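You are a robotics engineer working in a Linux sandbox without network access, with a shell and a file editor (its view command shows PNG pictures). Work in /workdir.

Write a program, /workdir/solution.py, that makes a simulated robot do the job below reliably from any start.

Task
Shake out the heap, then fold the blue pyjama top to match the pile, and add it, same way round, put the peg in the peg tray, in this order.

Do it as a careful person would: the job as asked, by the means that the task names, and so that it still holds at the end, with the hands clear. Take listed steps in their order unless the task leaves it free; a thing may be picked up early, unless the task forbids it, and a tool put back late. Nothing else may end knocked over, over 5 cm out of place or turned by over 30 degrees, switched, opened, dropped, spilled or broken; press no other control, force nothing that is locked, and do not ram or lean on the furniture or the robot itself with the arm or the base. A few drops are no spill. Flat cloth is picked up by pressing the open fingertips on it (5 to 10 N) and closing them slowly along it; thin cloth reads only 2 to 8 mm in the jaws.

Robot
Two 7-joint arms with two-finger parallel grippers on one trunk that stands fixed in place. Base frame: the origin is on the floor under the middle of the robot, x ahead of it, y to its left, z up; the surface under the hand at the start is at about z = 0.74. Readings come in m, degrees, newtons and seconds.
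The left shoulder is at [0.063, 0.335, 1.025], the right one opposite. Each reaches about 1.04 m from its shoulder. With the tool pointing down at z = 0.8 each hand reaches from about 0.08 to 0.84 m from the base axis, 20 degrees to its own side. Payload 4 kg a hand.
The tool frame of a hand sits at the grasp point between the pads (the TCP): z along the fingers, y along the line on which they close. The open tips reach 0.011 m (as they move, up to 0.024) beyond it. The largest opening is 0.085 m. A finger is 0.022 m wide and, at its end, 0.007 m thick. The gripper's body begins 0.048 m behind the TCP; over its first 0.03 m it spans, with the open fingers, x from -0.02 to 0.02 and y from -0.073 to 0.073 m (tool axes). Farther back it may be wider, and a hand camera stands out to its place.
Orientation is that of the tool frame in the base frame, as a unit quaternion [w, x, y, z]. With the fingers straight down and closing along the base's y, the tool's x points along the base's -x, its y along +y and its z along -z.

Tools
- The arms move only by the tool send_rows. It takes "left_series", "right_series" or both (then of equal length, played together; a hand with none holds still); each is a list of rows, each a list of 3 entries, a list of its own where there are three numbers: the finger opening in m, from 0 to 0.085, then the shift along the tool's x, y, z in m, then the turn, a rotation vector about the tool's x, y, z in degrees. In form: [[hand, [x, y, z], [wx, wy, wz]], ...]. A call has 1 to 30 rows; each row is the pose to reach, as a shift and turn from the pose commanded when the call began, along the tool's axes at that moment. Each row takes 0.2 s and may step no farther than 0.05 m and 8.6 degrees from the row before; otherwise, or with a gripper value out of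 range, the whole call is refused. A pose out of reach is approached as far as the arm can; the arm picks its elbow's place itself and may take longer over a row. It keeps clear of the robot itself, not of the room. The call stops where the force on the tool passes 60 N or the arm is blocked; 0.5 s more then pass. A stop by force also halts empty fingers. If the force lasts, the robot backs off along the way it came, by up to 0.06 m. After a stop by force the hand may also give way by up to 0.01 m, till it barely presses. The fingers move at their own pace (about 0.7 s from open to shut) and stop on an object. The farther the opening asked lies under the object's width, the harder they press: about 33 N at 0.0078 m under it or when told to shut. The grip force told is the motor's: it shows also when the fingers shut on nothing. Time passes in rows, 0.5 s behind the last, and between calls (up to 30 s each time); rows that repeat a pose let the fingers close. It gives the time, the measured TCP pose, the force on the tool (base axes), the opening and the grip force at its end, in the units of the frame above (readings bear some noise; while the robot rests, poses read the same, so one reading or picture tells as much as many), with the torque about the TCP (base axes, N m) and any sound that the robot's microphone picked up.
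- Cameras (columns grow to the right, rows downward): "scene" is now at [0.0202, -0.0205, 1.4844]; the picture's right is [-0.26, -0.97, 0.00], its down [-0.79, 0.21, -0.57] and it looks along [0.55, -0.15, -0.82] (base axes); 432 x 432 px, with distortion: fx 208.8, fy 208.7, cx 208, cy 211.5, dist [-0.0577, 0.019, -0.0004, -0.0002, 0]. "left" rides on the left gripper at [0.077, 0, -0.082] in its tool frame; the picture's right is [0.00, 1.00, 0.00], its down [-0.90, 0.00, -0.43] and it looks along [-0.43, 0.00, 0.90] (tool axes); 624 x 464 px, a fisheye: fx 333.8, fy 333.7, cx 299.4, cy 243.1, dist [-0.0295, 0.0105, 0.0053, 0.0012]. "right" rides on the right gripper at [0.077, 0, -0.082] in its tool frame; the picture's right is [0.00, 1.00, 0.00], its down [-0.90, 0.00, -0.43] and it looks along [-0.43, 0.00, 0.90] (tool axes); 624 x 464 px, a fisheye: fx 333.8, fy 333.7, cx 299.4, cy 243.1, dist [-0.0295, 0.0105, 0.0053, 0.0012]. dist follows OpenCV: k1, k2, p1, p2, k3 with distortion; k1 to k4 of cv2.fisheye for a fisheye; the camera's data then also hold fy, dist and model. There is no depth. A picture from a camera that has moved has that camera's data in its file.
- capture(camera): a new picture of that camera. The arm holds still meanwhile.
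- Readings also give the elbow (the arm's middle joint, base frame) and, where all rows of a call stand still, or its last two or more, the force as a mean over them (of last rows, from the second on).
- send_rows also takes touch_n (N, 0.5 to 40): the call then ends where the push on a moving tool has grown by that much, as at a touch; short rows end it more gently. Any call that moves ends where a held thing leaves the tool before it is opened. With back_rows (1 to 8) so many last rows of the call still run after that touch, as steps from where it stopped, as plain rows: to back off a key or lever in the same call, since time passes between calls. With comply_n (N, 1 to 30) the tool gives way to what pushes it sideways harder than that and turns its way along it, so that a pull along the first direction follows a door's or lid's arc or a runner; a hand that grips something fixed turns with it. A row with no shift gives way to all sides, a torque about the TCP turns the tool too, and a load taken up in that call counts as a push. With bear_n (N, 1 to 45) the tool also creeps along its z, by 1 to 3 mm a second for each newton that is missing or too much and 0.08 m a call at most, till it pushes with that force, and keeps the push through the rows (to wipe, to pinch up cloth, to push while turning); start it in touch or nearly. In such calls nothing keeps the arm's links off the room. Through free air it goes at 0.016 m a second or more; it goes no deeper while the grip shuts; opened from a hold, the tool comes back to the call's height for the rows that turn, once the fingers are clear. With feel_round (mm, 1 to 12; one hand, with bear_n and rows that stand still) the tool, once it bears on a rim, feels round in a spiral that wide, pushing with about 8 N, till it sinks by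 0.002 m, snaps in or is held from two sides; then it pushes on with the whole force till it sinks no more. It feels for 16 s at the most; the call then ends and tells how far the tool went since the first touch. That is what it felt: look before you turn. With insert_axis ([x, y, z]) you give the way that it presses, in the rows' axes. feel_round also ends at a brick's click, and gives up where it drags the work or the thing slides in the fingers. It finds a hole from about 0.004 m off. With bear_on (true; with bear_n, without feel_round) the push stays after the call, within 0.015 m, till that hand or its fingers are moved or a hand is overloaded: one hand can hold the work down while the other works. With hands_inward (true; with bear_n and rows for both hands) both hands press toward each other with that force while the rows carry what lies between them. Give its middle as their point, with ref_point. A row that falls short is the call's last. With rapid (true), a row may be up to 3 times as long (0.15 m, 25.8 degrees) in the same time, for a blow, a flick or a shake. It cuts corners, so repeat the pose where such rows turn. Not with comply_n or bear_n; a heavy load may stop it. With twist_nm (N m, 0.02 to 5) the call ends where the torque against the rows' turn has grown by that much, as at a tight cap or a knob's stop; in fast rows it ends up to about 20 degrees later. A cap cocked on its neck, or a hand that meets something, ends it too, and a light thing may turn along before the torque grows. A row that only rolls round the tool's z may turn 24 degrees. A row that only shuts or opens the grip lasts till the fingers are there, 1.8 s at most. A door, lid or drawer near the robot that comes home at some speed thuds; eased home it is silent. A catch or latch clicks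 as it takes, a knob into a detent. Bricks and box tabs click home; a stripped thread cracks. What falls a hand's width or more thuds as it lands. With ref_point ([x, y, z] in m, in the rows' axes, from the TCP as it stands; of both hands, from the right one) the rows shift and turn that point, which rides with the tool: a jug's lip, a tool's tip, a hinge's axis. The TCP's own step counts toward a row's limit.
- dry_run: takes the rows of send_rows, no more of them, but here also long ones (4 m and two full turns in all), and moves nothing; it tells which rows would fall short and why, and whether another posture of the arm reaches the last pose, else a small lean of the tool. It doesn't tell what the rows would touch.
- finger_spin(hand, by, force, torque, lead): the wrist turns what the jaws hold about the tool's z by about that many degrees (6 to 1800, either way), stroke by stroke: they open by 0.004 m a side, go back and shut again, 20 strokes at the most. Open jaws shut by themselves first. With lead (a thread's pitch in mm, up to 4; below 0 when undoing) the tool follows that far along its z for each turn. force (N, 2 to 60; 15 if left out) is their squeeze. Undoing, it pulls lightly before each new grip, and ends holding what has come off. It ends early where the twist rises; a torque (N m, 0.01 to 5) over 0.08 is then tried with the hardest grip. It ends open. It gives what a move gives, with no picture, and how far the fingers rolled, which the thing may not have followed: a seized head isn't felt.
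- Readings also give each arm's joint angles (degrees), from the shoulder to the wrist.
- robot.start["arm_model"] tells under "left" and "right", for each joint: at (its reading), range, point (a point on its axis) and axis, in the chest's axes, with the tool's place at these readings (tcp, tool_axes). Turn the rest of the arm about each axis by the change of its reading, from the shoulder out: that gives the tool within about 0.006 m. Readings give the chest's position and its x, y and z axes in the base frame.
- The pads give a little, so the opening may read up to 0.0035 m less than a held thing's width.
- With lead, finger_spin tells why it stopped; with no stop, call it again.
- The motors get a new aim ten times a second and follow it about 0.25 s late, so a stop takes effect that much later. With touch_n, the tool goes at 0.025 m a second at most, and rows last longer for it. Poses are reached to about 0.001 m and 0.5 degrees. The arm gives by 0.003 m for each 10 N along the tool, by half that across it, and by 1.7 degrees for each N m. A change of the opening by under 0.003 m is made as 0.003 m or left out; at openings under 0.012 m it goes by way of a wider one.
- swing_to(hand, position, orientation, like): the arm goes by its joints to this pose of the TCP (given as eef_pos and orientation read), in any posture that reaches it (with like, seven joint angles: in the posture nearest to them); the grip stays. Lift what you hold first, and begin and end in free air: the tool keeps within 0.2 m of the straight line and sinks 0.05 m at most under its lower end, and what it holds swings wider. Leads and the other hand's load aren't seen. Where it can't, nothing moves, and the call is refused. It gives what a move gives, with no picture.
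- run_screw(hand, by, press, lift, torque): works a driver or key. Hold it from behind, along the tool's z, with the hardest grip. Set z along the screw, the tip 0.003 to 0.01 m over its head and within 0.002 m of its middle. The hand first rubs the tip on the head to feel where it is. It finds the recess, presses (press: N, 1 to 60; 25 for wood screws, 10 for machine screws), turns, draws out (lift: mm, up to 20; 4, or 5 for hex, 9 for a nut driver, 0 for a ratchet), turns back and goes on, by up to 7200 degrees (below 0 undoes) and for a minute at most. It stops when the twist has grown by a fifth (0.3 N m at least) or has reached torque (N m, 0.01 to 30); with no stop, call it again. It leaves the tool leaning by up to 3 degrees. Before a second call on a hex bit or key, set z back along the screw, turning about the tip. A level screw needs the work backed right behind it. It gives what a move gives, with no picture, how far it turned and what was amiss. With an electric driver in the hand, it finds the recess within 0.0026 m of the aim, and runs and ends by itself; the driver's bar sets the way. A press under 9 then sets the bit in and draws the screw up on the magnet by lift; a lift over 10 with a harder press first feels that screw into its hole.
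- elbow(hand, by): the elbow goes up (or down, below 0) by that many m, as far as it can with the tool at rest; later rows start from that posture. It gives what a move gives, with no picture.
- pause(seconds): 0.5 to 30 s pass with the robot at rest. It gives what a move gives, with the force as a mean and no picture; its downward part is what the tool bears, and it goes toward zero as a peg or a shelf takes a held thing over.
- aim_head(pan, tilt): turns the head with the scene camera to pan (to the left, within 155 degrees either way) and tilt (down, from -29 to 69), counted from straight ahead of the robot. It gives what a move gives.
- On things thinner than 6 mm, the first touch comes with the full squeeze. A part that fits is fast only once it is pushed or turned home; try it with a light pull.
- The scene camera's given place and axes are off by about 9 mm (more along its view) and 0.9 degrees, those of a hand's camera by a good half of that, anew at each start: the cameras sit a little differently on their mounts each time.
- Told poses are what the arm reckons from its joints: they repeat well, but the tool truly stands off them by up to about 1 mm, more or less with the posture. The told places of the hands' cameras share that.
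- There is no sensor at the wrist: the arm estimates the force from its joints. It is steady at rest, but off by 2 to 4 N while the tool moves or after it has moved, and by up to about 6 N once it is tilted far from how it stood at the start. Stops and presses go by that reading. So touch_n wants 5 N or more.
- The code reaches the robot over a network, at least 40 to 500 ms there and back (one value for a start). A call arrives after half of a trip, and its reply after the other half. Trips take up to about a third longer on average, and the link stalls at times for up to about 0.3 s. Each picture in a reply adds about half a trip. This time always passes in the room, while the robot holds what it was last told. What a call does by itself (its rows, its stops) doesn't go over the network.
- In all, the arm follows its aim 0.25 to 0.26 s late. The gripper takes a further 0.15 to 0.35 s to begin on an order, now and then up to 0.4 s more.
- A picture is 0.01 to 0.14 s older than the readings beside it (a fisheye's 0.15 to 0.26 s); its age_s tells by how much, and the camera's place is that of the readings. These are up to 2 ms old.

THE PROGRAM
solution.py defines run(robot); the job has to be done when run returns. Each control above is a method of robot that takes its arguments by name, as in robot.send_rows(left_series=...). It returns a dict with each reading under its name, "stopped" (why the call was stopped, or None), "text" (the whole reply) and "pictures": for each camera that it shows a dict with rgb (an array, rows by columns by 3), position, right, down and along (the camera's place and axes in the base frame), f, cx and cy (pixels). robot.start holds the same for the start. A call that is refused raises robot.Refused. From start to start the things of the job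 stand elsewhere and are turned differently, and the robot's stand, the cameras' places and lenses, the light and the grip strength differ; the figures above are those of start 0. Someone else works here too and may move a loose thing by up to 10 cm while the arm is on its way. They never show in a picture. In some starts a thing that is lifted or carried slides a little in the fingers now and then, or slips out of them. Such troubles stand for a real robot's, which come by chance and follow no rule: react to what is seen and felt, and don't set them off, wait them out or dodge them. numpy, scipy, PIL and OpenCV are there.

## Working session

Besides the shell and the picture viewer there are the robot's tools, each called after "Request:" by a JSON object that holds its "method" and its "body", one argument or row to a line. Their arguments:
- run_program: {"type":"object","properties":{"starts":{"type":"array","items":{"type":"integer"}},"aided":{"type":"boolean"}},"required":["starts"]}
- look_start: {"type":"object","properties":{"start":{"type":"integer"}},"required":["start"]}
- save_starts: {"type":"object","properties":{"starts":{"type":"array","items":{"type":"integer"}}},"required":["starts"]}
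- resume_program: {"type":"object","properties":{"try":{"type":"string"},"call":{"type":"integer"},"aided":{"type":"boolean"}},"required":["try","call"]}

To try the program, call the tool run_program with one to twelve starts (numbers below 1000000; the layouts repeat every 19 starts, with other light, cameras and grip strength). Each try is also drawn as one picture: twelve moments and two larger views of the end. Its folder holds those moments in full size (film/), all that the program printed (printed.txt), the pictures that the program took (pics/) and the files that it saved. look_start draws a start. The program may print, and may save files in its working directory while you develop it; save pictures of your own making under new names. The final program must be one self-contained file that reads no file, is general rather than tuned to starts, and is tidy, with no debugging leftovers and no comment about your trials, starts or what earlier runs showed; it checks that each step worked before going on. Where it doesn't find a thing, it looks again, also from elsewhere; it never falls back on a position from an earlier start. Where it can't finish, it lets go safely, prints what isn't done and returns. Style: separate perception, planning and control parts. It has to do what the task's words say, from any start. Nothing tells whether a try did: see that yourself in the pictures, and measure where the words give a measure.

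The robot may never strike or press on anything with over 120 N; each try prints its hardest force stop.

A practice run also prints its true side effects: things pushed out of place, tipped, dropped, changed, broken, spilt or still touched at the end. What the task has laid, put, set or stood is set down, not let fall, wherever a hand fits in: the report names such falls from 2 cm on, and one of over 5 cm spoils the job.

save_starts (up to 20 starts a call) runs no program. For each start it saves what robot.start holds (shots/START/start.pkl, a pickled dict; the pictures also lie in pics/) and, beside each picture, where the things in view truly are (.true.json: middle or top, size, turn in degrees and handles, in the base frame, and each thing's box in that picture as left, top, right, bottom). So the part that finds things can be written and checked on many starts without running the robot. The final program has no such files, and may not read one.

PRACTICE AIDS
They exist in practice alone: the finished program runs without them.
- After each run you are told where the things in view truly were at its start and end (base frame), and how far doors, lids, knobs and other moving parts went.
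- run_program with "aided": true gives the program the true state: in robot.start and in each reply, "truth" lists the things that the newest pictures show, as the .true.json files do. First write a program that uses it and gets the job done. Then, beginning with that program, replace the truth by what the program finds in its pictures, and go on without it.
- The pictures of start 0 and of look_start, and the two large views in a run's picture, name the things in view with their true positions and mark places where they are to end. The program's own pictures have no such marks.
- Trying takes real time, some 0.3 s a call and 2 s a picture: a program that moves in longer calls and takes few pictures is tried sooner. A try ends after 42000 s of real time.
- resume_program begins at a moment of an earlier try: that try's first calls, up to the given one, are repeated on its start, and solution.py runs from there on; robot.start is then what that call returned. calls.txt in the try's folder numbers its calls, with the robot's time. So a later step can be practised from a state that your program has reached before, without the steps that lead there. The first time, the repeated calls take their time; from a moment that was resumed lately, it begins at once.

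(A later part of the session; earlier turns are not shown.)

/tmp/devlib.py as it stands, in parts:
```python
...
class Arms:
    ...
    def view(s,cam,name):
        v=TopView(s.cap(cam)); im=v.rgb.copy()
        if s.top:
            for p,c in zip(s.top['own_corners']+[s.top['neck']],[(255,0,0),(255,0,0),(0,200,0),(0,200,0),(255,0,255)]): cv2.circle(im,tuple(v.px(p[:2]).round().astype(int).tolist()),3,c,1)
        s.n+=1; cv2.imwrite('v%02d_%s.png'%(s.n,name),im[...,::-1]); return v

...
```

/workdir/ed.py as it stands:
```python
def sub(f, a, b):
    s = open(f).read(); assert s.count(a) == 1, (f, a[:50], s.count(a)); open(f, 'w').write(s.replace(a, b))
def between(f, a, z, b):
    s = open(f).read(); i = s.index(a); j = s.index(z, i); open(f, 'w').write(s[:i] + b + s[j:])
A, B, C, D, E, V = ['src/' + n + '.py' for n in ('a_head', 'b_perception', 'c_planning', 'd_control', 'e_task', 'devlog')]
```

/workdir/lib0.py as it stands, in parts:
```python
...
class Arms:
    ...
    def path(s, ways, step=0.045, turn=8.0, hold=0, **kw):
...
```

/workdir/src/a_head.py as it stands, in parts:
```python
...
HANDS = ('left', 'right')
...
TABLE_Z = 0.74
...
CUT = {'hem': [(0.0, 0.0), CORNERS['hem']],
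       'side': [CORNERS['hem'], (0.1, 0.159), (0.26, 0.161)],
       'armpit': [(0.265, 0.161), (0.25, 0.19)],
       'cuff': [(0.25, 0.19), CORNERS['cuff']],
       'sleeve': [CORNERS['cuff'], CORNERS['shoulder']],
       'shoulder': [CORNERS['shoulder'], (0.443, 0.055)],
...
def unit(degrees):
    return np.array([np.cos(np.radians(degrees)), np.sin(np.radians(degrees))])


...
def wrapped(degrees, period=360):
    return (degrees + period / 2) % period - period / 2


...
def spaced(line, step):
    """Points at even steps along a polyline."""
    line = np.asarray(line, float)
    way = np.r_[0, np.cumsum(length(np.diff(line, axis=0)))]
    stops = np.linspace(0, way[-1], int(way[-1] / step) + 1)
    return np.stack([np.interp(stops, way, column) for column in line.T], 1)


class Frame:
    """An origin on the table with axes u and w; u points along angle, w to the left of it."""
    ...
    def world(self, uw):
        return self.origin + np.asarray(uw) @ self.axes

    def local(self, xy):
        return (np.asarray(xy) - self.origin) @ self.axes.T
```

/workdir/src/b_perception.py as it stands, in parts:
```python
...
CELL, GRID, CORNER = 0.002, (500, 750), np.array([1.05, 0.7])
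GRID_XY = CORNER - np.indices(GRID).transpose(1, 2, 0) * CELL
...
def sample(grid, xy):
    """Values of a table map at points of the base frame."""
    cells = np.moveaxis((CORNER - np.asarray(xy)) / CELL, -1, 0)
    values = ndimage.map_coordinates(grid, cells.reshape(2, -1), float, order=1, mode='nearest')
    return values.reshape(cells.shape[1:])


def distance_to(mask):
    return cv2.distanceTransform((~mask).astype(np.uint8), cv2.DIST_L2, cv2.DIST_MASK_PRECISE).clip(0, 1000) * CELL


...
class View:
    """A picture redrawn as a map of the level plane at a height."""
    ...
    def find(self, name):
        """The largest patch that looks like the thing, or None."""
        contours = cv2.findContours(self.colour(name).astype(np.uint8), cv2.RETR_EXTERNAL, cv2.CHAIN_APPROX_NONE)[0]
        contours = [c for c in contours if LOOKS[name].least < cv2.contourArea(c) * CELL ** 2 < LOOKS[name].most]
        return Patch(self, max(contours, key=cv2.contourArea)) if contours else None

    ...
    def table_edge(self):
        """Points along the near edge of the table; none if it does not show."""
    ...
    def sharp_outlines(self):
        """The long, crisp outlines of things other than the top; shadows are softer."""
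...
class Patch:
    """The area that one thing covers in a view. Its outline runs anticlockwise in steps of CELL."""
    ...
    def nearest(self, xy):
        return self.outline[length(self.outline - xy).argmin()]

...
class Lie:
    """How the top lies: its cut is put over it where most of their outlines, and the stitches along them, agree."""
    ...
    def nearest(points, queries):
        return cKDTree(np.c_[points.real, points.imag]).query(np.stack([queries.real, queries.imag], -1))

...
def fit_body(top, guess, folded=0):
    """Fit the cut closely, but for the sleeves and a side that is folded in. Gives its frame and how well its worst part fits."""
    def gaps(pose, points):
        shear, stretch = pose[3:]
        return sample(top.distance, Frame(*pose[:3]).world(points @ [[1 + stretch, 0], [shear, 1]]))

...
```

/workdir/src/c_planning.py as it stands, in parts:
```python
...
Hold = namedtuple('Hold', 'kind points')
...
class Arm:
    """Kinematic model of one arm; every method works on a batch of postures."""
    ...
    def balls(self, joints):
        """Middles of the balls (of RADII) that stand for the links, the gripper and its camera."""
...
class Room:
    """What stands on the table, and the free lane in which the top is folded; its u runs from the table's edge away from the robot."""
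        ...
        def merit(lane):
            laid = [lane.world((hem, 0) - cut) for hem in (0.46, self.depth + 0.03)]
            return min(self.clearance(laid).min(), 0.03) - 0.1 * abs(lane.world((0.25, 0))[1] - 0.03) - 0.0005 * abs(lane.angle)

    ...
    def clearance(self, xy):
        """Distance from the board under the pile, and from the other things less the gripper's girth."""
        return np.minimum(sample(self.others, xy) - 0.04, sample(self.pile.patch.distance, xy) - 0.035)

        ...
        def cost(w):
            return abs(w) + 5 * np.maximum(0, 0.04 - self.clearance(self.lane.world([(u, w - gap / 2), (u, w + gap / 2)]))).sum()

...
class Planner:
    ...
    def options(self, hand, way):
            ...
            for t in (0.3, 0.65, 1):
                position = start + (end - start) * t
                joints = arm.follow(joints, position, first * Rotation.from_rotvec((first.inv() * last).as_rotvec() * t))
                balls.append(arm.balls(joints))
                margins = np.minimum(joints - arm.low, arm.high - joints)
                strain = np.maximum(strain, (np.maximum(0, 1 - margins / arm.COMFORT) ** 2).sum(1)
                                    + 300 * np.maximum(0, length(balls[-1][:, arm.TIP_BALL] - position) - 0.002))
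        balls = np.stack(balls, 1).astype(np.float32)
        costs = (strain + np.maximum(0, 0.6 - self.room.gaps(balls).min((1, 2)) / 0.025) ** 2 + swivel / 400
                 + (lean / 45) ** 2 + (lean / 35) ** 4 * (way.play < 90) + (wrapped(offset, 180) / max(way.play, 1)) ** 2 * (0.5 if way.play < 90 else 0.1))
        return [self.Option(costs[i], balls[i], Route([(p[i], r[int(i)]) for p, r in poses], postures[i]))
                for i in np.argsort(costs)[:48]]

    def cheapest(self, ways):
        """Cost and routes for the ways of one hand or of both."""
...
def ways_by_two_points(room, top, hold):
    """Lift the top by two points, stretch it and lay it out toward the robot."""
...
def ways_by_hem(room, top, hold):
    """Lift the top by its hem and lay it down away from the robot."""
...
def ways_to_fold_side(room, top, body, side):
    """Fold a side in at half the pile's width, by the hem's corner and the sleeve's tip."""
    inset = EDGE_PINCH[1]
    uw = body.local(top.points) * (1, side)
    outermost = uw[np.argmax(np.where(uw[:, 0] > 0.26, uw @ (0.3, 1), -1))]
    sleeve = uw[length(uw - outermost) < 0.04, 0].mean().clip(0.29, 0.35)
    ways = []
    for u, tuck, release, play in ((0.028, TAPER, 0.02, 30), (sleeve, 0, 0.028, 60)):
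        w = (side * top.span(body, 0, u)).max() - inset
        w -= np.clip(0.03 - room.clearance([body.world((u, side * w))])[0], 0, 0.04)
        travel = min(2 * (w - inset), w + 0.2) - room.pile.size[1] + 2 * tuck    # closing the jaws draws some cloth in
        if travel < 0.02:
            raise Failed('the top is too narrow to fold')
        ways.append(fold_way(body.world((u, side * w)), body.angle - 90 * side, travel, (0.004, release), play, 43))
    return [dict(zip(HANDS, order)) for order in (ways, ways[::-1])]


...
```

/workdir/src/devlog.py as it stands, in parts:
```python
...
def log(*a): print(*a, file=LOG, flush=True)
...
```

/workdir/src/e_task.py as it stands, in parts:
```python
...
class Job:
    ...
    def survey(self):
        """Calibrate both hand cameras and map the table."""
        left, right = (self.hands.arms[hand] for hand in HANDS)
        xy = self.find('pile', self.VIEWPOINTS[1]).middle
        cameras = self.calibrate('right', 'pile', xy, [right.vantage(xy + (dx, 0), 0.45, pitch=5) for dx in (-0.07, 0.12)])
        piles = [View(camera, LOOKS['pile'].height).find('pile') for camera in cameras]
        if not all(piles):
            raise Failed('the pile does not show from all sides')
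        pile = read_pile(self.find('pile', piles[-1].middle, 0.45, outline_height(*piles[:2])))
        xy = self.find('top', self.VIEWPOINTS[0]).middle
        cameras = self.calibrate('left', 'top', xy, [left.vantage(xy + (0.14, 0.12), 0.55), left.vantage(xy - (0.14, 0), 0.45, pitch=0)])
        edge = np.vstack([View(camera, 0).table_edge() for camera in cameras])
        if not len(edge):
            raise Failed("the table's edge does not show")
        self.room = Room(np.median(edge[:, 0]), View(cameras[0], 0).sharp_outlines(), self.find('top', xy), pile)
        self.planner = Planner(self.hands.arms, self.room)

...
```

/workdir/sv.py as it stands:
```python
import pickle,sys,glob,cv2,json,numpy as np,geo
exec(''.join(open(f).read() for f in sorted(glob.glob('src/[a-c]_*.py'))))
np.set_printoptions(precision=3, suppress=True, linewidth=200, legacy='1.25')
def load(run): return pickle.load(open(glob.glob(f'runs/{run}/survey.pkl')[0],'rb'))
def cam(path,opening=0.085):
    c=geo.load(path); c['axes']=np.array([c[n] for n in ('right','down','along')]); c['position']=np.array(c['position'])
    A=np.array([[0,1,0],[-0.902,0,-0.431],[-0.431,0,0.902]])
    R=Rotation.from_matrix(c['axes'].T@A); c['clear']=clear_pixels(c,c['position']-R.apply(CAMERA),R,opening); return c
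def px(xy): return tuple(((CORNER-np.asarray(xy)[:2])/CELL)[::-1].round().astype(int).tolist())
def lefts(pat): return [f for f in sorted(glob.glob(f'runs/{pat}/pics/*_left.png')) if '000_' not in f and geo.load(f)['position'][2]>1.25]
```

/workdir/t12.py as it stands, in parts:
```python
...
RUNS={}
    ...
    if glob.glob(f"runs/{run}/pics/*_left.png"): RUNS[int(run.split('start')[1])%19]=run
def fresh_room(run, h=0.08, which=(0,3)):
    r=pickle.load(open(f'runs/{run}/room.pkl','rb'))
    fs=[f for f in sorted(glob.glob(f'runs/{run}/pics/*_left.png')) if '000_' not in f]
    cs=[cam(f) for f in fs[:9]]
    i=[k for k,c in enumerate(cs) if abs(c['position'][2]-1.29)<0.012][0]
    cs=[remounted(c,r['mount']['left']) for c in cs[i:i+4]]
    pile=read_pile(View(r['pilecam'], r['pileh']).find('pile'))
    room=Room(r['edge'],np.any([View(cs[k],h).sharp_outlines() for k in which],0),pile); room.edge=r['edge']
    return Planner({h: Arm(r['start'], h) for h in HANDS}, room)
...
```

View /workdir/view/a.png

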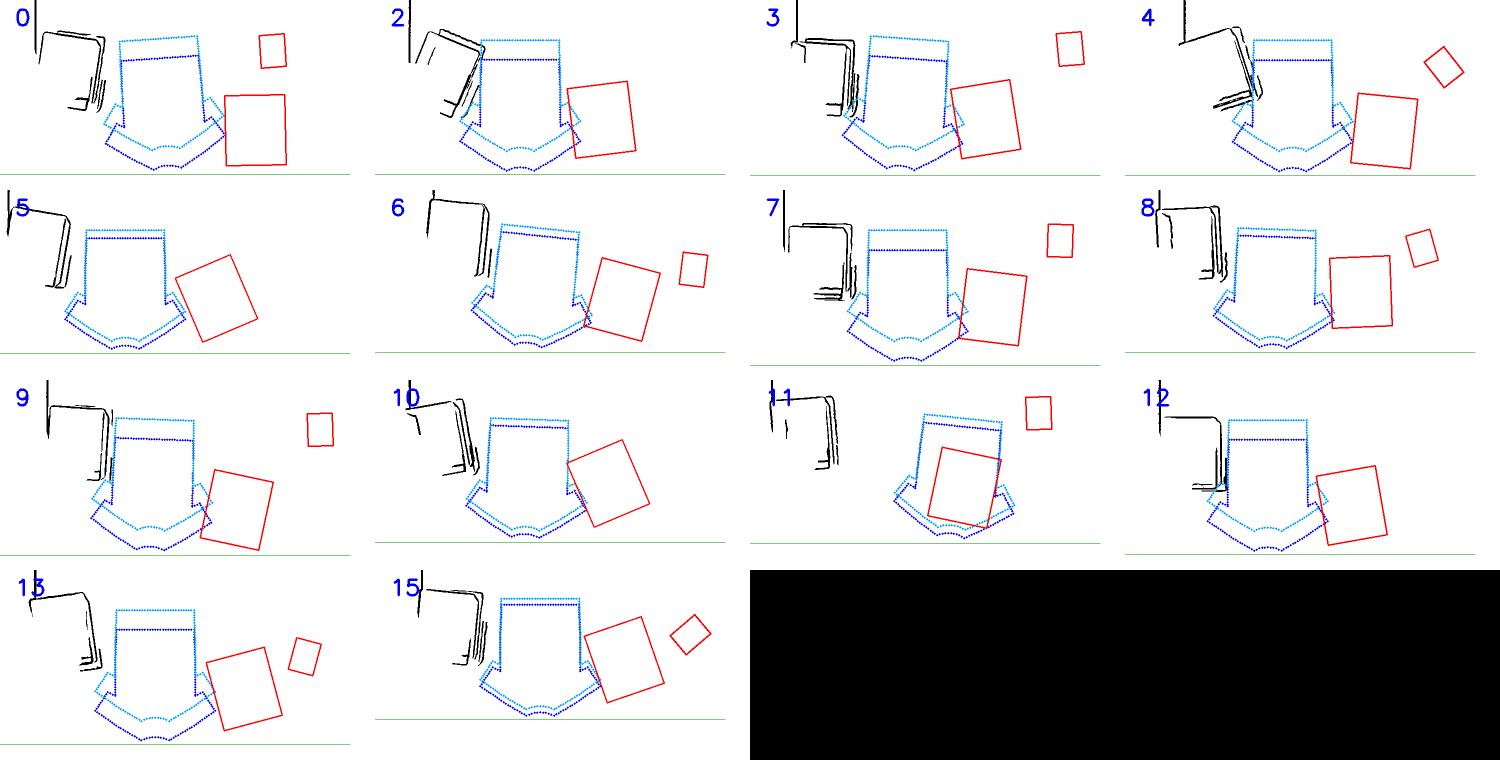

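```bash
cd /workdir && python3 - <<'EOF'
from ed import *
between(C, "        def merit(lane):", "    def clearance(self, xy):", '''        def cost(lane):
            laid = [lane.world((hem, 0) - cut) for hem in (0.46, self.depth + 0.025)]
            crowding = (np.maximum(0, 0.045 - self.clearance(laid)) ** 4).mean() ** 0.25
            return crowding + 0.04 * abs(lane.world((0.25, 0))[1] - 0.03) + 0.0002 * abs(lane.angle)

        self.pile = pile
        self.others = distance_to(outlines & (GRID_XY[..., 0] > edge + 0.1) & (pile.patch.distance > 0.14))
        self.depth = max(0.7 - edge, 0.455)    # how far up the lane the hem is laid
        cut = np.vstack([spaced(line, 0.02) * (1, share) for line in CUT.values() for share in (-1, 0, 1)]).clip(-0.22, (1, 0.22))
        self.lane = min((Frame(edge + 0.1 * abs(unit(angle)[1]), y, angle)
                         for y, angle in product(np.arange(-0.1, 0.285, 0.01), range(-24, 25, 2))), key=cost)

''')
EOF
sed -i 's/h=0.08, which=(0,3)/h=0.06, which=(0,)/' t12.py && time python3 t12.py
```

```text
0 027_start38 [0.195 0.06 ] -2 [0.093 0.053 0.019 0.062 0.046 0.097]
2 027_start40 [0.209 0.15 ] -10 [ 0.038  0.029  0.025  0.007 -0.003  0.102]
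3 027_start41 [0.194 0.09 ] -2 [ 0.056  0.02   0.019  0.01  -0.003  0.098]
4 025_start42 [0.196 0.01 ] -4 [0.041 0.009 0.02  0.014 0.006 0.101]
5 025_start24 [0.245 0.22 ] -4 [0.084 0.075 0.02  0.066 0.06  0.052]
6 027_start44 [0.257 0.1  ] -10 [0.061 0.032 0.025 0.04  0.019 0.055]
7 027_start45 [0.19 0.08] 0 [0.06  0.025 0.017 0.035 0.022 0.097]
8 027_start46 [0.254 0.13 ] -8 [0.067 0.049 0.023 0.055 0.034 0.053]
9 027_start47 [0.205 0.11 ] -8 [ 0.053  0.001  0.023  0.01  -0.001  0.102]
10 027_start48 [0.248 0.12 ] -4 [0.048 0.053 0.02  0.048 0.038 0.049]
11 025_start30 [0.254 0.21 ] -10 [0.047 0.021 0.025 0.029 0.004 0.057]
12 027_start50 [0.195 0.12 ] -2 [ 0.046  0.008  0.019  0.005 -0.014  0.097]
13 027_start51 [0.192 0.09 ] 0 [0.067 0.059 0.017 0.058 0.034 0.095]
15 025_start34 [0.291 0.05 ] 0 [0.069 0.051 0.017 0.055 0.041 0.042]
real	0m3.269s
user	0m3.344s
sys	0m0.272s
```

View /workdir/view/a.png

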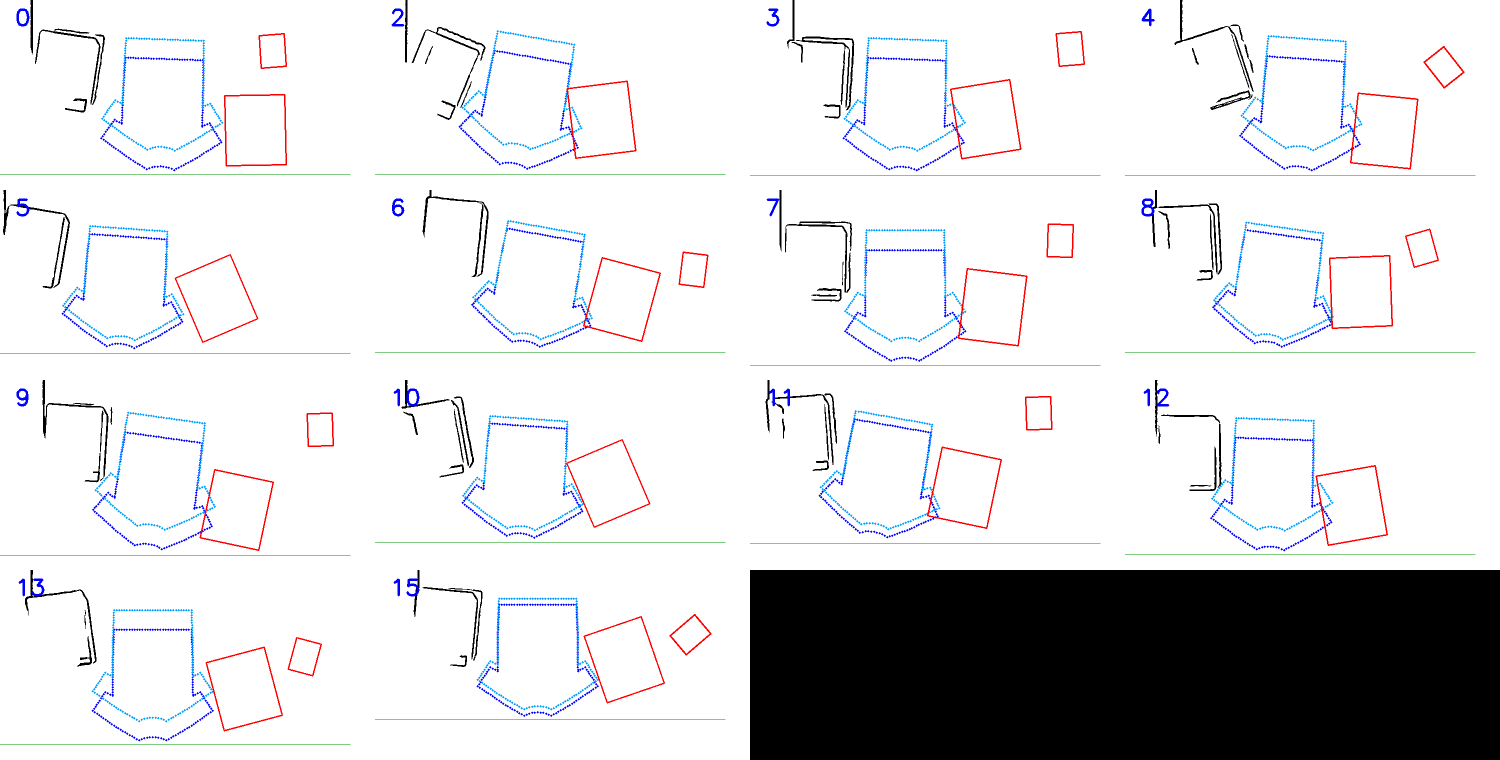

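```bash
cd /workdir && for r in 44 50; do grep -B6 "a hand was stopped on its way down" runs/027_start$r/log.txt | cut -c1-330; done; cat > /tmp/g.py <<'EOF'
import sys; sys.path.insert(0,'/workdir')
from sv import *
import t12,re
for run in sorted(set(t12.RUNS.values())):
  out=[]
  pls=[t12.fresh_room(run,h) for h in (0.0,0.08)]
  for l in open(f'runs/{run}/log.txt'):
    if not l.startswith('#') or ' cap ' in l: continue
    for H,m in zip(HANDS,re.findall(r'p(\[.*?\]) f(\[.*?\]) w(\S+) q(\[.*?\])',l)):
        p,f,w,q=[eval(x) for x in m]
        if p[2]>0.85: continue
        b=pls[0].arms[H].balls(np.array([q],float))[0]; b+=p-b[14]
        g=[np.maximum(sample(pl.room.others,b[:,:2])-0.01,b[:,2]-TABLE_Z-0.1)-Arm.RADII for pl in pls]
        if g[1].min()<0.004: print(run,l.split(' t=')[0],H,p,f,w,'gap %.3f %.3f ball %d'%(g[0].min(),g[1].min(),g[1].argmin()))
EOF
python3 /tmp/g.py
```

```text
#168 rows1 1s t=586.6 | L p[0.513,0.19,1.231] f[1.0,-0.1,0.2] w0.0277 q[-1,8,-17,69,-4,82,76] | R p[0.437,-0.46,1.146] f[-0.5,0.8,0.1] w0.0277 q[-42,9,-14,80,-12,88,119]
FAILED: swing_to was refused: it found no way there; nothing moved
REFUSED swing_to right [0.6644744631951166, 0.2443762431063545, 0.9395713735795352] swing_to was refused: it found no way there; nothing moved
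#169 swing_to 3s t=591.7 | L p[0.356,0.279,0.938] f[-0.6,-0.2,1.8] w0.0277 q[8,7,-2,121,1,52,-9] | R p[0.436,-0.46,1.146] f[-0.4,0.5,-0.3] w0.0277 q[-42,9,-14,80,-12,88,119]
#170 swing_to 5s t=599.6 | L p[0.356,0.279,0.938] f[-0.7,0.3,1.4] w0.0277 q[8,7,-2,121,1,52,-9] | R p[0.664,0.244,0.939] f[1.1,-0.5,-0.2] w0.0277 q[49,54,6,52,5,36,-22]
#171 rows6 4s t=601.4 | L p[0.355,0.279,0.769] f[-0.8,1.8,3.7] w0.0277 q[9,32,-1,134,1,14,-9] | R p[0.674,0.251,0.802] f[-6.1,-9.9,29.4] w0.0277 q[46,74,4,26,2,54,-19]
FAILED: a hand was stopped on its way down to the cloth
   route left [[0.357, 0.357, 0.744], [0.358, 0.325, 0.813], [0.361, 0.248, 0.845], [0.364, 0.171, 0.826], [0.365, 0.139, 0.772]] tilts [0, 0, 10, 21, 32, 42, 42]
   route right [[0.621, 0.301, 0.748], [0.622, 0.285, 0.785], [0.623, 0.245, 0.801], [0.625, 0.205, 0.791], [0.625, 0.189, 0.764]] tilts [38, 24, 32, 30, 34, 42, 42]
#307 rows1 1s t=1046.6 | L p[0.513,0.24,1.231] f[-0.1,1.6,-0.4] w0.0285 q[-11,7,-19,70,-6,82,84] | R p[0.436,-0.46,1.146] f[0.3,2.0,0.0] w0.0282 q[-40,9,-12,81,-13,88,120]
#308 swing_to 5s t=1054.6 | L p[0.513,0.24,1.231] f[-1.5,2.1,-1.1] w0.0285 q[-11,7,-19,70,-6,82,84] | R p[0.609,0.292,0.939] f[-0.1,1.6,0.6] w0.0282 q[54,54,7,54,5,35,-24]
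#309 swing_to 3s t=1058.9 | L p[0.357,0.357,0.938] f[0.3,1.8,-0.7] w0.0285 q[-8,7,-3,121,0,52,153] | R p[0.609,0.292,0.939] f[-0.5,2.1,0.9] w0.0282 q[54,54,7,54,5,35,-24]
#310 rows6 7s t=1060.9 | L p[0.356,0.357,0.769] f[-0.8,-0.2,2.3] w0.0285 q[-7,32,-2,134,4,14,149] | R p[0.617,0.299,0.798] f[-10.8,-12.7,26.5] w0.0282 q[51,73,4,30,3,52,-20]
FAILED: a hand was stopped on its way down to the cloth
025_start24 #133 rows6 7s left [0.569, 0.42, 0.772] [-1.2, 0.6, 0.0] 0.03 gap 0.013 -0.006 ball 13
025_start24 #134 rows4 bear_n 68s left [0.574, 0.423, 0.768] [-0.4, -0.7, 7.4] 0.0028 gap 0.008 -0.011 ball 13
025_start30 #91 rows6 4s left [0.742, 0.313, 0.775] [0.9, 0.1, -0.2] 0.0336 gap 0.017 0.003 ball 13
025_start30 #92 rows4 bear_n 94s left [0.743, 0.316, 0.768] [-1.0, 0.1, 7.1] 0.0068 gap 0.013 -0.000 ball 13
025_start30 #125 rows6 9s left [0.65, 0.349, 0.771] [1.2, 0.3, 0.5] 0.0304 gap -0.015 -0.029 ball 14
025_start30 #126 rows4 bear_n 24s left [0.654, 0.355, 0.768] [-1.8, -0.3, 7.9] 0.0032 gap -0.021 -0.030 ball 14
025_start30 #130 rows16 36s left [0.693, 0.339, 0.778] [1.1, 1.2, 0.5] 0.0032 gap -0.003 -0.015 ball 14
025_start30 #131 rows1 14s left [0.694, 0.34, 0.779] [-0.5, 0.1, 0.0] 0.0319 gap -0.004 -0.015 ball 14
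025_start30 #169 rows6 5s left [0.696, 0.337, 0.77] [0.4, 1.0, 1.7] 0.0283 gap -0.020 -0.034 ball 12
025_start30 #170 rows4 bear_n 66s left [0.7, 0.339, 0.768] [0.0, -2.0, 7.4] 0.0055 gap -0.022 -0.036 ball 12
025_start30 #171 rows4 27s left [0.708, 0.329, 0.795] [-0.5, -0.2, -1.2] 0.0047 gap -0.011 -0.011 ball 12
025_start30 #183 rows6 6s left [0.728, 0.255, 0.771] [0.8, 0.6, 1.1] 0.0283 gap 0.008 -0.004 ball 15
025_start30 #184 rows4 bear_n 71s left [0.729, 0.255, 0.769] [0.3, 0.7, 7.0] 0.0015 gap 0.007 -0.005 ball 15
025_start34 #81 rows6 4s left [0.711, 0.207, 0.774] [0.8, -0.9, -1.3] 0.0333 gap 0.014 -0.002 ball 12
025_start34 #82 rows4 bear_n 38s left [0.716, 0.205, 0.767] [0.9, -1.6, 7.1] 0.0033 gap 0.015 -0.001 ball 12
025_start34 #158 rows6 5s left [0.772, 0.134, 0.773] [-0.2, -0.9, 1.5] 0.0284 gap 0.003 -0.013 ball 15
025_start34 #159 rows4 bear_n 109s left [0.774, 0.13, 0.77] [-1.1, -0.3, 8.2] 0.0026 gap 0.007 -0.009 ball 15
025_start42 #96 rows16 50s left [0.701, 0.177, 0.778] [0.2, -0.3, 0.6] 0.0032 gap 0.009 -0.009 ball 12
025_start42 #97 rows1 16s left [0.701, 0.177, 0.778] [0.2, 0.2, 0.7] 0.0324 gap 0.009 -0.009 ball 12
025_start42 #177 rows6 4s right [0.621, 0.158, 0.77] [0.1, 0.2, 2.1] 0.0284 gap 0.003 -0.010 ball 12
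025_start42 #178 rows4 bear_n 91s right [0.628, 0.162, 0.768] [-0.5, 0.2, 6.1] 0.0032 gap 0.001 -0.017 ball 12
025_start42 #179 rows4 16s right [0.632, 0.145, 0.796] [-0.2, 0.6, -1.2] 0.0032 gap 0.025 -0.008 ball 12
027_start38 #93 rows6 8s right [0.52, 0.266, 0.771] [-0.9, 1.5, -1.2] 0.0292 gap 0.005 -0.006 ball 12
027_start38 #94 rows6 bear_n 59s right [0.523, 0.269, 0.769] [-0.8, 0.6, 7.1] 0.0022 gap 0.002 -0.011 ball 12
027_start38 #122 rows6 9s left [0.702, 0.212, 0.769] [-0.4, -3.5, 0.2] 0.0277 gap 0.014 0.000 ball 12
027_start38 #123 rows6 bear_n 55s left [0.704, 0.211, 0.768] [-0.7, -3.3, 7.1] 0.0022 gap 0.015 0.001 ball 12
027_start38 #136 rows6 8s left [0.718, 0.145, 0.772] [-1.3, -0.1, -3.0] 0.0346 gap 0.014 0.001 ball 15
027_start40 #79 rows6 6s left [0.548, 0.268, 0.772] [-0.6, 0.0, 0.8] 0.0333 gap 0.012 -0.019 ball 13
027_start40 #80 rows6 bear_n 145s left [0.55, 0.268, 0.767] [1.6, -0.7, 7.2] 0.0072 gap 0.011 -0.019 ball 13
027_start41 #62 rows6 bear_n 51s right [0.55, 0.21, 0.767] [0.0, -0.5, 6.5] 0.002 gap 0.017 0.001 ball 15
027_start41 #77 rows6 5s left [0.544, 0.225, 0.774] [-2.5, 1.9, -0.3] 0.0328 gap 0.007 -0.004 ball 11
027_start41 #78 rows6 bear_n 93s left [0.544, 0.223, 0.768] [-1.4, 1.1, 8.4] 0.0027 gap 0.009 -0.008 ball 11
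027_start41 #107 rows6 7s right [0.624, 0.276, 0.769] [-1.8, -0.4, -0.2] 0.0284 gap -0.026 -0.040 ball 12
027_start41 #108 rows6 bear_n 63s right [0.629, 0.28, 0.768] [-2.2, -1.4, 6.9] 0.0027 gap -0.029 -0.039 ball 12
027_start41 #109 rows4 25s right [0.628, 0.256, 0.801] [-2.0, -0.8, 0.3] 0.0027 gap 0.011 -0.006 ball 12
027_start41 #122 rows6 bear_n 138s left [0.642, 0.183, 0.768] [-4.7, 2.9, 8.4] 0.0076 gap 0.022 0.004 ball 15
027_start44 #115 rows16 63s left [0.695, 0.238, 0.777] [-1.0, 0.7, -0.8] 0.0025 gap 0.002 -0.016 ball 14
027_start44 #116 rows1 14s left [0.695, 0.238, 0.777] [-0.8, 0.7, -0.3] 0.0325 gap 0.002 -0.016 ball 14
027_start44 #171 rows6 4s right [0.674, 0.251, 0.802] [-6.1, -9.9, 29.4] 0.0277 gap -0.013 -0.027 ball 14
027_start44 #172 rows1 16s right [0.678, 0.246, 0.8] [-5.2, -15.9, 27.7] 0.04 gap -0.015 -0.022 ball 14
027_start44 #173 rows4 8s right [0.678, 0.246, 0.8] [-5.0, -15.9, 27.6] 0.04 gap -0.015 -0.022 ball 14
027_start44 #182 rows6 8s left [0.678, 0.235, 0.775] [-0.4, 0.9, 1.6] 0.0333 gap 0.005 -0.011 ball 14
027_start44 #183 rows6 bear_n 70s left [0.678, 0.238, 0.767] [-0.9, 0.8, 6.8] 0.0031 gap 0.001 -0.014 ball 14
027_start44 #228 rows6 4s right [0.685, 0.224, 0.771] [-0.5, -0.9, 0.8] 0.0283 gap -0.004 -0.024 ball 12
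027_start44 #229 rows6 bear_n 32s right [0.69, 0.227, 0.768] [0.2, 0.2, 6.3] 0.0025 gap -0.008 -0.027 ball 12
027_start44 #242 rows6 3s left [0.693, 0.133, 0.774] [0.3, 1.1, 1.3] 0.0339 gap 0.004 -0.015 ball 15
027_start44 #243 rows6 bear_n 33s left [0.693, 0.131, 0.769] [-0.2, 1.8, 6.3] 0.0031 gap 0.005 -0.014 ball 15
027_start44 #361 rows6 3s left [0.658, 0.223, 0.774] [-1.0, 1.8, 1.0] 0.0328 gap 0.013 -0.006 ball 12
027_start44 #362 rows6 bear_n 90s left [0.658, 0.225, 0.768] [-3.5, 0.0, 7.7] 0.0053 gap 0.011 -0.008 ball 12
027_start44 #398 rows16 31s left [0.695, 0.231, 0.778] [-0.8, -0.8, 0.2] 0.0028 gap 0.009 -0.010 ball 12
027_start44 #399 rows1 10s left [0.695, 0.232, 0.778] [-0.6, -0.7, 1.0] 0.0316 gap 0.008 -0.011 ball 12
027_start44 #422 rows6 5s right [0.686, 0.239, 0.771] [-0.1, 1.6, 0.0] 0.0283 gap -0.009 -0.027 ball 12
027_start44 #423 rows6 bear_n 64s right [0.694, 0.245, 0.767] [-1.5, 1.2, 8.7] 0.0028 gap -0.016 -0.036 ball 12
027_start44 #424 rows3 11s right [0.692, 0.221, 0.802] [1.1, 2.3, -1.0] 0.0028 gap 0.019 -0.000 ball 12
027_start44 #436 rows6 5s left [0.718, 0.157, 0.773] [1.1, 1.3, 1.5] 0.0336 gap 0.012 -0.007 ball 11
027_start44 #437 rows6 bear_n 123s left [0.717, 0.152, 0.77] [-1.7, 1.2, 7.0] 0.0067 gap 0.017 -0.002 ball 11
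027_start45 #125 rows6 18s right [0.625, 0.252, 0.771] [-0.3, -1.5, -1.7] 0.0284 gap 0.002 -0.009 ball 12
027_start45 #126 rows6 bear_n 75s right [0.632, 0.256, 0.768] [0.8, -2.2, 7.4] 0.0028 gap -0.002 -0.013 ball 12
027_start45 #139 rows6 12s left [0.639, 0.171, 0.772] [0.6, -1.5, -0.5] 0.034 gap 0.003 -0.009 ball 15
027_start45 #140 rows6 bear_n 169s left [0.64, 0.168, 0.768] [-2.3, 1.6, 6.7] 0.0072 gap 0.006 -0.006 ball 15
027_start46 #82 rows16 53s left [0.698, 0.267, 0.779] [0.0, -0.9, 1.3] 0.0072 gap 0.013 0.003 ball 12
027_start46 #83 rows1 11s left [0.698, 0.267, 0.779] [0.0, -0.8, 1.3] 0.0324 gap 0.013 0.003 ball 12
027_start46 #106 rows6 8s left [0.686, 0.271, 0.771] [0.4, 2.7, 0.7] 0.0284 gap -0.003 -0.015 ball 13
027_start46 #107 rows6 bear_n 40s left [0.689, 0.27, 0.767] [0.0, 1.9, 8.3] 0.0036 gap -0.002 -0.014 ball 13
027_start47 #61 rows6 4s right [0.543, 0.261, 0.776] [-1.9, -1.1, 0.8] 0.0323 gap 0.001 -0.015 ball 14
027_start47 #62 rows6 bear_n 139s right [0.541, 0.268, 0.767] [-0.5, -1.0, 7.1] 0.0033 gap -0.006 -0.022 ball 14
027_start47 #93 rows6 8s left [0.644, 0.208, 0.775] [0.0, -0.2, -1.3] 0.0328 gap 0.005 -0.009 ball 12
027_start47 #94 rows6 bear_n 173s left [0.645, 0.206, 0.772] [-0.6, -0.5, 7.1] 0.0033 gap 0.007 -0.007 ball 12
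027_start47 #150 rows6 7s left [0.675, 0.206, 0.774] [0.9, 0.7, -0.9] 0.0328 gap 0.005 -0.018 ball 12
027_start47 #151 rows6 bear_n 152s left [0.676, 0.203, 0.77] [-0.8, 0.3, 6.8] 0.0059 gap 0.008 -0.015 ball 12
027_start47 #211 rows6 8s left [0.643, 0.244, 0.773] [-0.5, 0.4, 0.1] 0.0337 gap 0.009 -0.007 ball 13
027_start47 #212 rows6 bear_n 119s left [0.645, 0.245, 0.768] [-2.1, 0.9, 7.4] 0.0033 gap 0.007 -0.010 ball 13
027_start48 #128 rows6 9s left [0.71, 0.265, 0.768] [-1.2, -0.2, 2.1] 0.0275 gap 0.009 -0.007 ball 12
027_start48 #129 rows6 bear_n 41s left [0.711, 0.264, 0.767] [-2.6, 0.0, 6.5] 0.0032 gap 0.010 -0.006 ball 12
027_start50 #131 rows6 4s right [0.645, 0.257, 0.772] [0.9, 0.2, 0.5] 0.0282 gap 0.008 -0.006 ball 12
027_start50 #132 rows6 bear_n 136s left [0.396, 0.401, 0.767] [0.2, 0.1, 7.9] 0.0026 gap -0.002 0.001 ball 15
027_start50 #132 rows6 bear_n 136s right [0.65, 0.259, 0.768] [-2.2, -0.4, 6.7] 0.0032 gap 0.007 -0.007 ball 12
027_start50 #163 rows6 7s left [0.446, 0.253, 0.781] [0.4, 1.8, 0.1] 0.04 gap 0.003 0.003 ball 11
027_start50 #164 rows6 bear_n 162s left [0.446, 0.25, 0.772] [-0.2, 2.5, 6.7] 0.0061 gap 0.001 -0.006 ball 11
027_start50 #218 rows6 8s right [0.55, 0.277, 0.774] [0.2, 0.9, -0.4] 0.032 gap 0.011 -0.003 ball 12
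027_start50 #219 rows6 bear_n 124s right [0.555, 0.281, 0.771] [-0.9, 0.5, 7.4] 0.007 gap 0.007 -0.007 ball 12
027_start50 #239 rows16 43s left [0.7, 0.29, 0.777] [-0.7, -0.4, 0.0] 0.0038 gap 0.008 -0.004 ball 14
027_start50 #240 rows1 18s left [0.699, 0.29, 0.775] [1.7, 0.0, 0.0] 0.032 gap 0.008 -0.004 ball 14
027_start50 #249 rows6 5s left [0.722, 0.289, 0.775] [-1.7, 0.7, -0.5] 0.0333 gap 0.006 -0.009 ball 12
027_start50 #250 rows6 bear_n 48s left [0.726, 0.293, 0.769] [-2.2, -0.1, 6.5] 0.0045 gap 0.002 -0.012 ball 12
027_start50 #270 rows16 30s left [0.7, 0.289, 0.776] [-0.8, -2.0, -0.6] 0.0032 gap 0.000 -0.016 ball 13
027_start50 #271 rows1 11s left [0.7, 0.29, 0.774] [0.6, -1.9, 1.5] 0.032 gap -0.001 -0.016 ball 13
027_start50 #310 rows6 7s right [0.617, 0.299, 0.798] [-10.8, -12.7, 26.5] 0.0282 gap -0.017 -0.017 ball 12
027_start50 #311 rows1 15s right [0.621, 0.296, 0.796] [-5.7, -12.9, 23.8] 0.04 gap -0.017 -0.019 ball 12
027_start50 #312 rows4 6s right [0.621, 0.297, 0.796] [-5.4, -12.2, 23.7] 0.04 gap -0.018 -0.019 ball 12
027_start51 #77 rows6 6s left [0.62, 0.249, 0.774] [-0.1, 0.2, 1.3] 0.0328 gap 0.018 0.003 ball 11
027_start51 #78 rows6 bear_n 43s left [0.62, 0.248, 0.768] [-1.2, 0.7, 6.0] 0.0019 gap 0.019 0.004 ball 11
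```

```bash
cd /workdir && python3 - <<'EOF'
from ed import *
between(C, "        costs = (strain + np.maximum(0, 0.6", "        return [self.Option(", '''        gaps = self.room.gaps(balls).min((1, 2))
        crowding = np.maximum(0, 0.6 - gaps / 0.025) ** 2 + 400 * np.maximum(0, -0.008 - gaps)
        askew = (wrapped(offset, 180) / max(way.play, 1)) ** 2
        costs = strain + crowding + swivel / 400 + (lean / 45) ** 2 + (0.5 * askew + (lean / 35) ** 4 if way.play < 90 else 0.1 * askew)
''')
sub(C, "w -= np.clip(0.03 - room.clearance(", "w -= np.clip(0.025 - room.clearance(")
sub(E, "self.room = Room(np.median(edge[:, 0]), View(cameras[0], 0).sharp_outlines(), self.find('top', xy), pile)",
       "self.room = Room(np.median(edge[:, 0]), views[0].sharp_outlines() | views[-1].sharp_outlines(), pile)")
sub(E, "        edge = np.vstack([View(camera, 0).table_edge() for camera in cameras])\n", "        views = [View(camera, 0) for camera in cameras]\n        edge = np.vstack([view.table_edge() for view in views])\n")
EOF
sed -i 's/h=0.06, which=(0,)/h=0.0, which=(0,3)/' t12.py && python3 t12.py
cat > t15.py <<'EOF'
"""fold and hem-hold reachability per layout, with recorded flat tops moved into the lane"""
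from sv import *
import t12, t7, types
FLATS=[('027_start41',9,'near'),('027_start50',23,'near'),('025_start42',12,'near'),('027_start38',10,'far'),('027_start48',10,'far')]
def placed(top, body, to):
    line = to.world(body.local(top.outline))
    v=types.SimpleNamespace(seen=np.ones(GRID, bool), height=0.004)
    return Patch(v, np.array([px(p) for p in line], np.int32)[:, None])
F=[]
for run,n,k in FLATS:
    top=t7.load(run,n); F.append((top,fit_body(top,Lie(top).frame)[0],k))
def best(pl,alts): return min(pl.cheapest(w)[0] for w in alts)
if __name__=='__main__':
  for L in ([int(a) for a in sys.argv[1:]] or sorted(t12.RUNS)):
    pl=t12.fresh_room(t12.RUNS[L]); room=pl.room; out=[]
    for (top,body,k),dw in zip(F,(0.015,0,-0.01,0.012,0)):
        to=Frame(*room.lane.world((0.46 if k=='near' else room.depth+0.022,dw)),room.lane.angle+180)
        t=placed(top,body,to); o=[]
        for side in (1,-1):
            try:
                alts=ways_to_fold_side(room,t,to,side)
                ins=[-sample(t.distance,[w.points[0][:2]])[0] for w in alts[0].values()]
                o.append('%.1f(%d,%d)'%(best(pl,alts),*np.round(np.array(ins)*1000)))
            except Failed as e: o.append('X')
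        hems=[t.nearest(to.world((0,s*0.155))) for s in (-1,1)]; sh=[t.nearest(to.world((0.395,s*0.138))) for s in (-1,1)]
        o.append('h%.1f s%.1f'%(best(pl,ways_by_hem(room,t,Hold('hem',hems))),best(pl,ways_by_two_points(room,t,Hold('shoulders',sh)))))
        out.append(k[0]+' '+' '.join(o))
    print(L,room.lane.origin,room.lane.angle,' | '.join(out),flush=True)
EOF
time python3 t15.py
```

```text
0 027_start38 [0.192 0.06 ] 0 [0.089 0.058 0.017 0.065 0.052 0.095]
2 027_start40 [0.212 0.16 ] -12 [0.036 0.037 0.026 0.008 0.005 0.103]
3 027_start41 [0.191 0.09 ] 0 [0.055 0.023 0.017 0.012 0.004 0.096]
4 025_start42 [0.196 0.01 ] -4 [0.028 0.009 0.02  0.016 0.006 0.101]
5 025_start24 [0.242 0.22 ] -2 [0.084 0.076 0.019 0.073 0.062 0.05 ]
6 027_start44 [0.253 0.1  ] -8 [0.065 0.033 0.023 0.045 0.023 0.053]
7 027_start45 [0.19 0.08] 0 [0.068 0.025 0.017 0.034 0.022 0.097]
8 027_start46 [0.251 0.13 ] -6 [0.065 0.05  0.022 0.057 0.038 0.051]
9 027_start47 [0.198 0.1  ] -4 [ 0.056 -0.003  0.02   0.018  0.006  0.099]
10 027_start48 [0.248 0.12 ] -4 [0.057 0.053 0.02  0.049 0.038 0.049]
11 025_start30 [0.251 0.21 ] -8 [0.048 0.023 0.023 0.03  0.009 0.056]
12 027_start50 [0.191 0.12 ] 0 [ 0.048  0.011  0.017  0.005 -0.008  0.096]
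13 027_start51 [0.192 0.1  ] 0 [0.067 0.068 0.017 0.054 0.043 0.095]
15 025_start34 [0.291 0.05 ] 0 [0.075 0.051 0.017 0.061 0.041 0.042]
0 [0.192 0.06 ] 0 n 0.1(11,9) 0.5(11,11) h0.3 s0.1 | n 0.1(10,9) 0.4(10,7) h0.3 s0.1 | n 0.2(9,16) 0.4(11,8) h0.3 s0.1 | f 0.1(11,8) 0.7(9,9) h0.3 s0.1 | f 0.2(9,5) 0.8(11,5) h0.3 s0.1
2 [0.212 0.16 ] -12 n 0.0(10,9) 1.3(24,20) h0.5 s0.0 | n 0.1(10,24) 1.3(11,17) h0.5 s0.0 | n 0.1(10,33) 1.3(10,16) h0.5 s0.0 | f 0.1(10,8) 2.2(8,19) h0.5 s0.0 | f 0.2(9,39) 1.9(9,19) h0.5 s0.0
3 [0.191 0.09 ] 0 n 0.2(11,12) 1.1(22,11) h0.8 s0.2 | n 0.2(10,31) 1.1(10,8) h0.7 s0.1 | n 0.2(9,35) 0.6(11,8) h0.7 s0.1 | f 0.2(11,8) 1.3(14,25) h0.7 s0.1 | f 0.3(9,34) 1.3(14,28) h0.8 s0.1
4 [0.196 0.01 ] -4 n 0.4(11,21) 1.0(14,9) h0.8 s0.0 | n 0.3(9,37) 0.7(9,7) h0.4 s0.0 | n 0.2(11,35) 0.5(11,9) h0.4 s0.0 | f 0.7(9,9) 0.6(9,19) h0.3 s0.0 | f 0.6(10,26) 0.6(10,21) h0.4 s0.0
5 [0.242 0.22 ] -2 n 0.1(11,9) 2.0(11,9) h0.5 s0.0 | n 0.1(11,9) 2.0(11,5) h0.5 s0.0 | n 0.1(11,10) 2.2(11,9) h0.5 s0.0 | f 0.1(11,7) 1.6(9,11) h0.7 s0.0 | f 0.1(9,7) 1.9(11,6) h0.6 s0.0
6 [0.253 0.1  ] -8 n 0.1(10,8) 1.1(10,10) h0.5 s0.0 | n 0.2(10,28) 1.1(10,6) h0.4 s0.0 | n 0.3(10,35) 1.1(9,9) h0.4 s0.0 | f 0.2(10,8) 1.1(9,9) h0.4 s0.0 | f 0.4(9,11) 1.1(10,5) h0.4 s0.0
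7 [0.19 0.08] 0 n 0.2(11,11) 0.9(11,11) h0.5 s0.1 | n 0.2(10,31) 0.5(10,7) h0.4 s0.1 | n 0.2(9,35) 0.4(11,8) h0.5 s0.1 | f 0.1(11,8) 1.0(9,9) h0.4 s0.1 | f 0.2(9,9) 1.1(11,10) h0.5 s0.1
8 [0.251 0.13 ] -6 n 0.1(9,8) 1.3(10,8) h0.5 s0.0 | n 0.1(10,15) 1.1(9,6) h0.5 s0.0 | n 0.1(9,25) 1.1(9,9) h0.5 s0.0 | f 0.2(9,8) 1.1(8,10) h0.5 s0.0 | f 0.2(10,7) 1.1(10,6) h0.5 s0.0
9 [0.198 0.1  ] -4 n 0.1(11,27) 1.1(17,9) h0.7 s0.1 | n 0.1(9,37) 1.1(9,7) h0.7 s0.0 | n 0.1(11,35) 0.7(11,9) h0.7 s0.0 | f 0.2(9,9) 1.2(18,23) h0.7 s0.0 | f 0.2(10,24) 1.2(19,23) h0.7 s0.0
10 [0.248 0.12 ] -4 n 0.1(11,9) 1.1(9,9) h0.4 s0.0 | n 0.2(9,13) 1.1(9,7) h0.4 s0.0 | n 0.2(11,22) 1.1(11,9) h0.4 s0.0 | f 0.2(10,9) 1.1(9,9) h0.4 s0.0 | f 0.2(10,12) 1.1(9,5) h0.4 s0.0
11 [0.251 0.21 ] -8 n 0.1(10,16) 2.7(17,10) h0.5 s0.0 | n 0.1(10,35) 2.4(10,7) h0.5 s0.0 | n 0.1(10,36) 2.3(9,9) h0.5 s0.0 | f 0.1(10,8) 2.6(8,10) h0.5 s0.0 | f 0.1(9,24) 2.3(10,8) h0.5 s0.0
12 [0.191 0.12 ] 0 n 0.2(11,22) 1.1(24,11) h0.8 s0.2 | n 0.2(11,38) 1.1(11,5) h0.8 s0.2 | n 0.2(9,36) 0.9(11,8) h0.8 s0.2 | f 0.2(11,9) 1.5(13,29) h0.8 s0.1 | f 0.3(9,43) 1.5(13,34) h0.8 s0.1
13 [0.192 0.1  ] 0 n 0.1(11,9) 0.6(11,11) h0.4 s0.2 | n 0.1(10,9) 0.4(10,7) h0.4 s0.1 | n 0.2(9,11) 0.5(11,8) h0.4 s0.2 | f 0.1(11,8) 0.8(9,9) h0.4 s0.1 | f 0.2(9,5) 0.7(11,5) h0.4 s0.1
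15 [0.291 0.05 ] 0 n 0.6(11,8) 0.9(11,11) h0.4 s0.0 | n 0.8(10,14) 1.2(9,5) h0.4 s0.0 | n 0.8(9,23) 1.2(11,9) h0.4 s0.0 | f 0.7(11,8) 1.1(9,11) h0.4 s0.0 | f 0.7(9,6) 1.4(11,6) h0.4 s0.0
real	2m19.628s
user	2m19.605s
sys	0m0.283s
```

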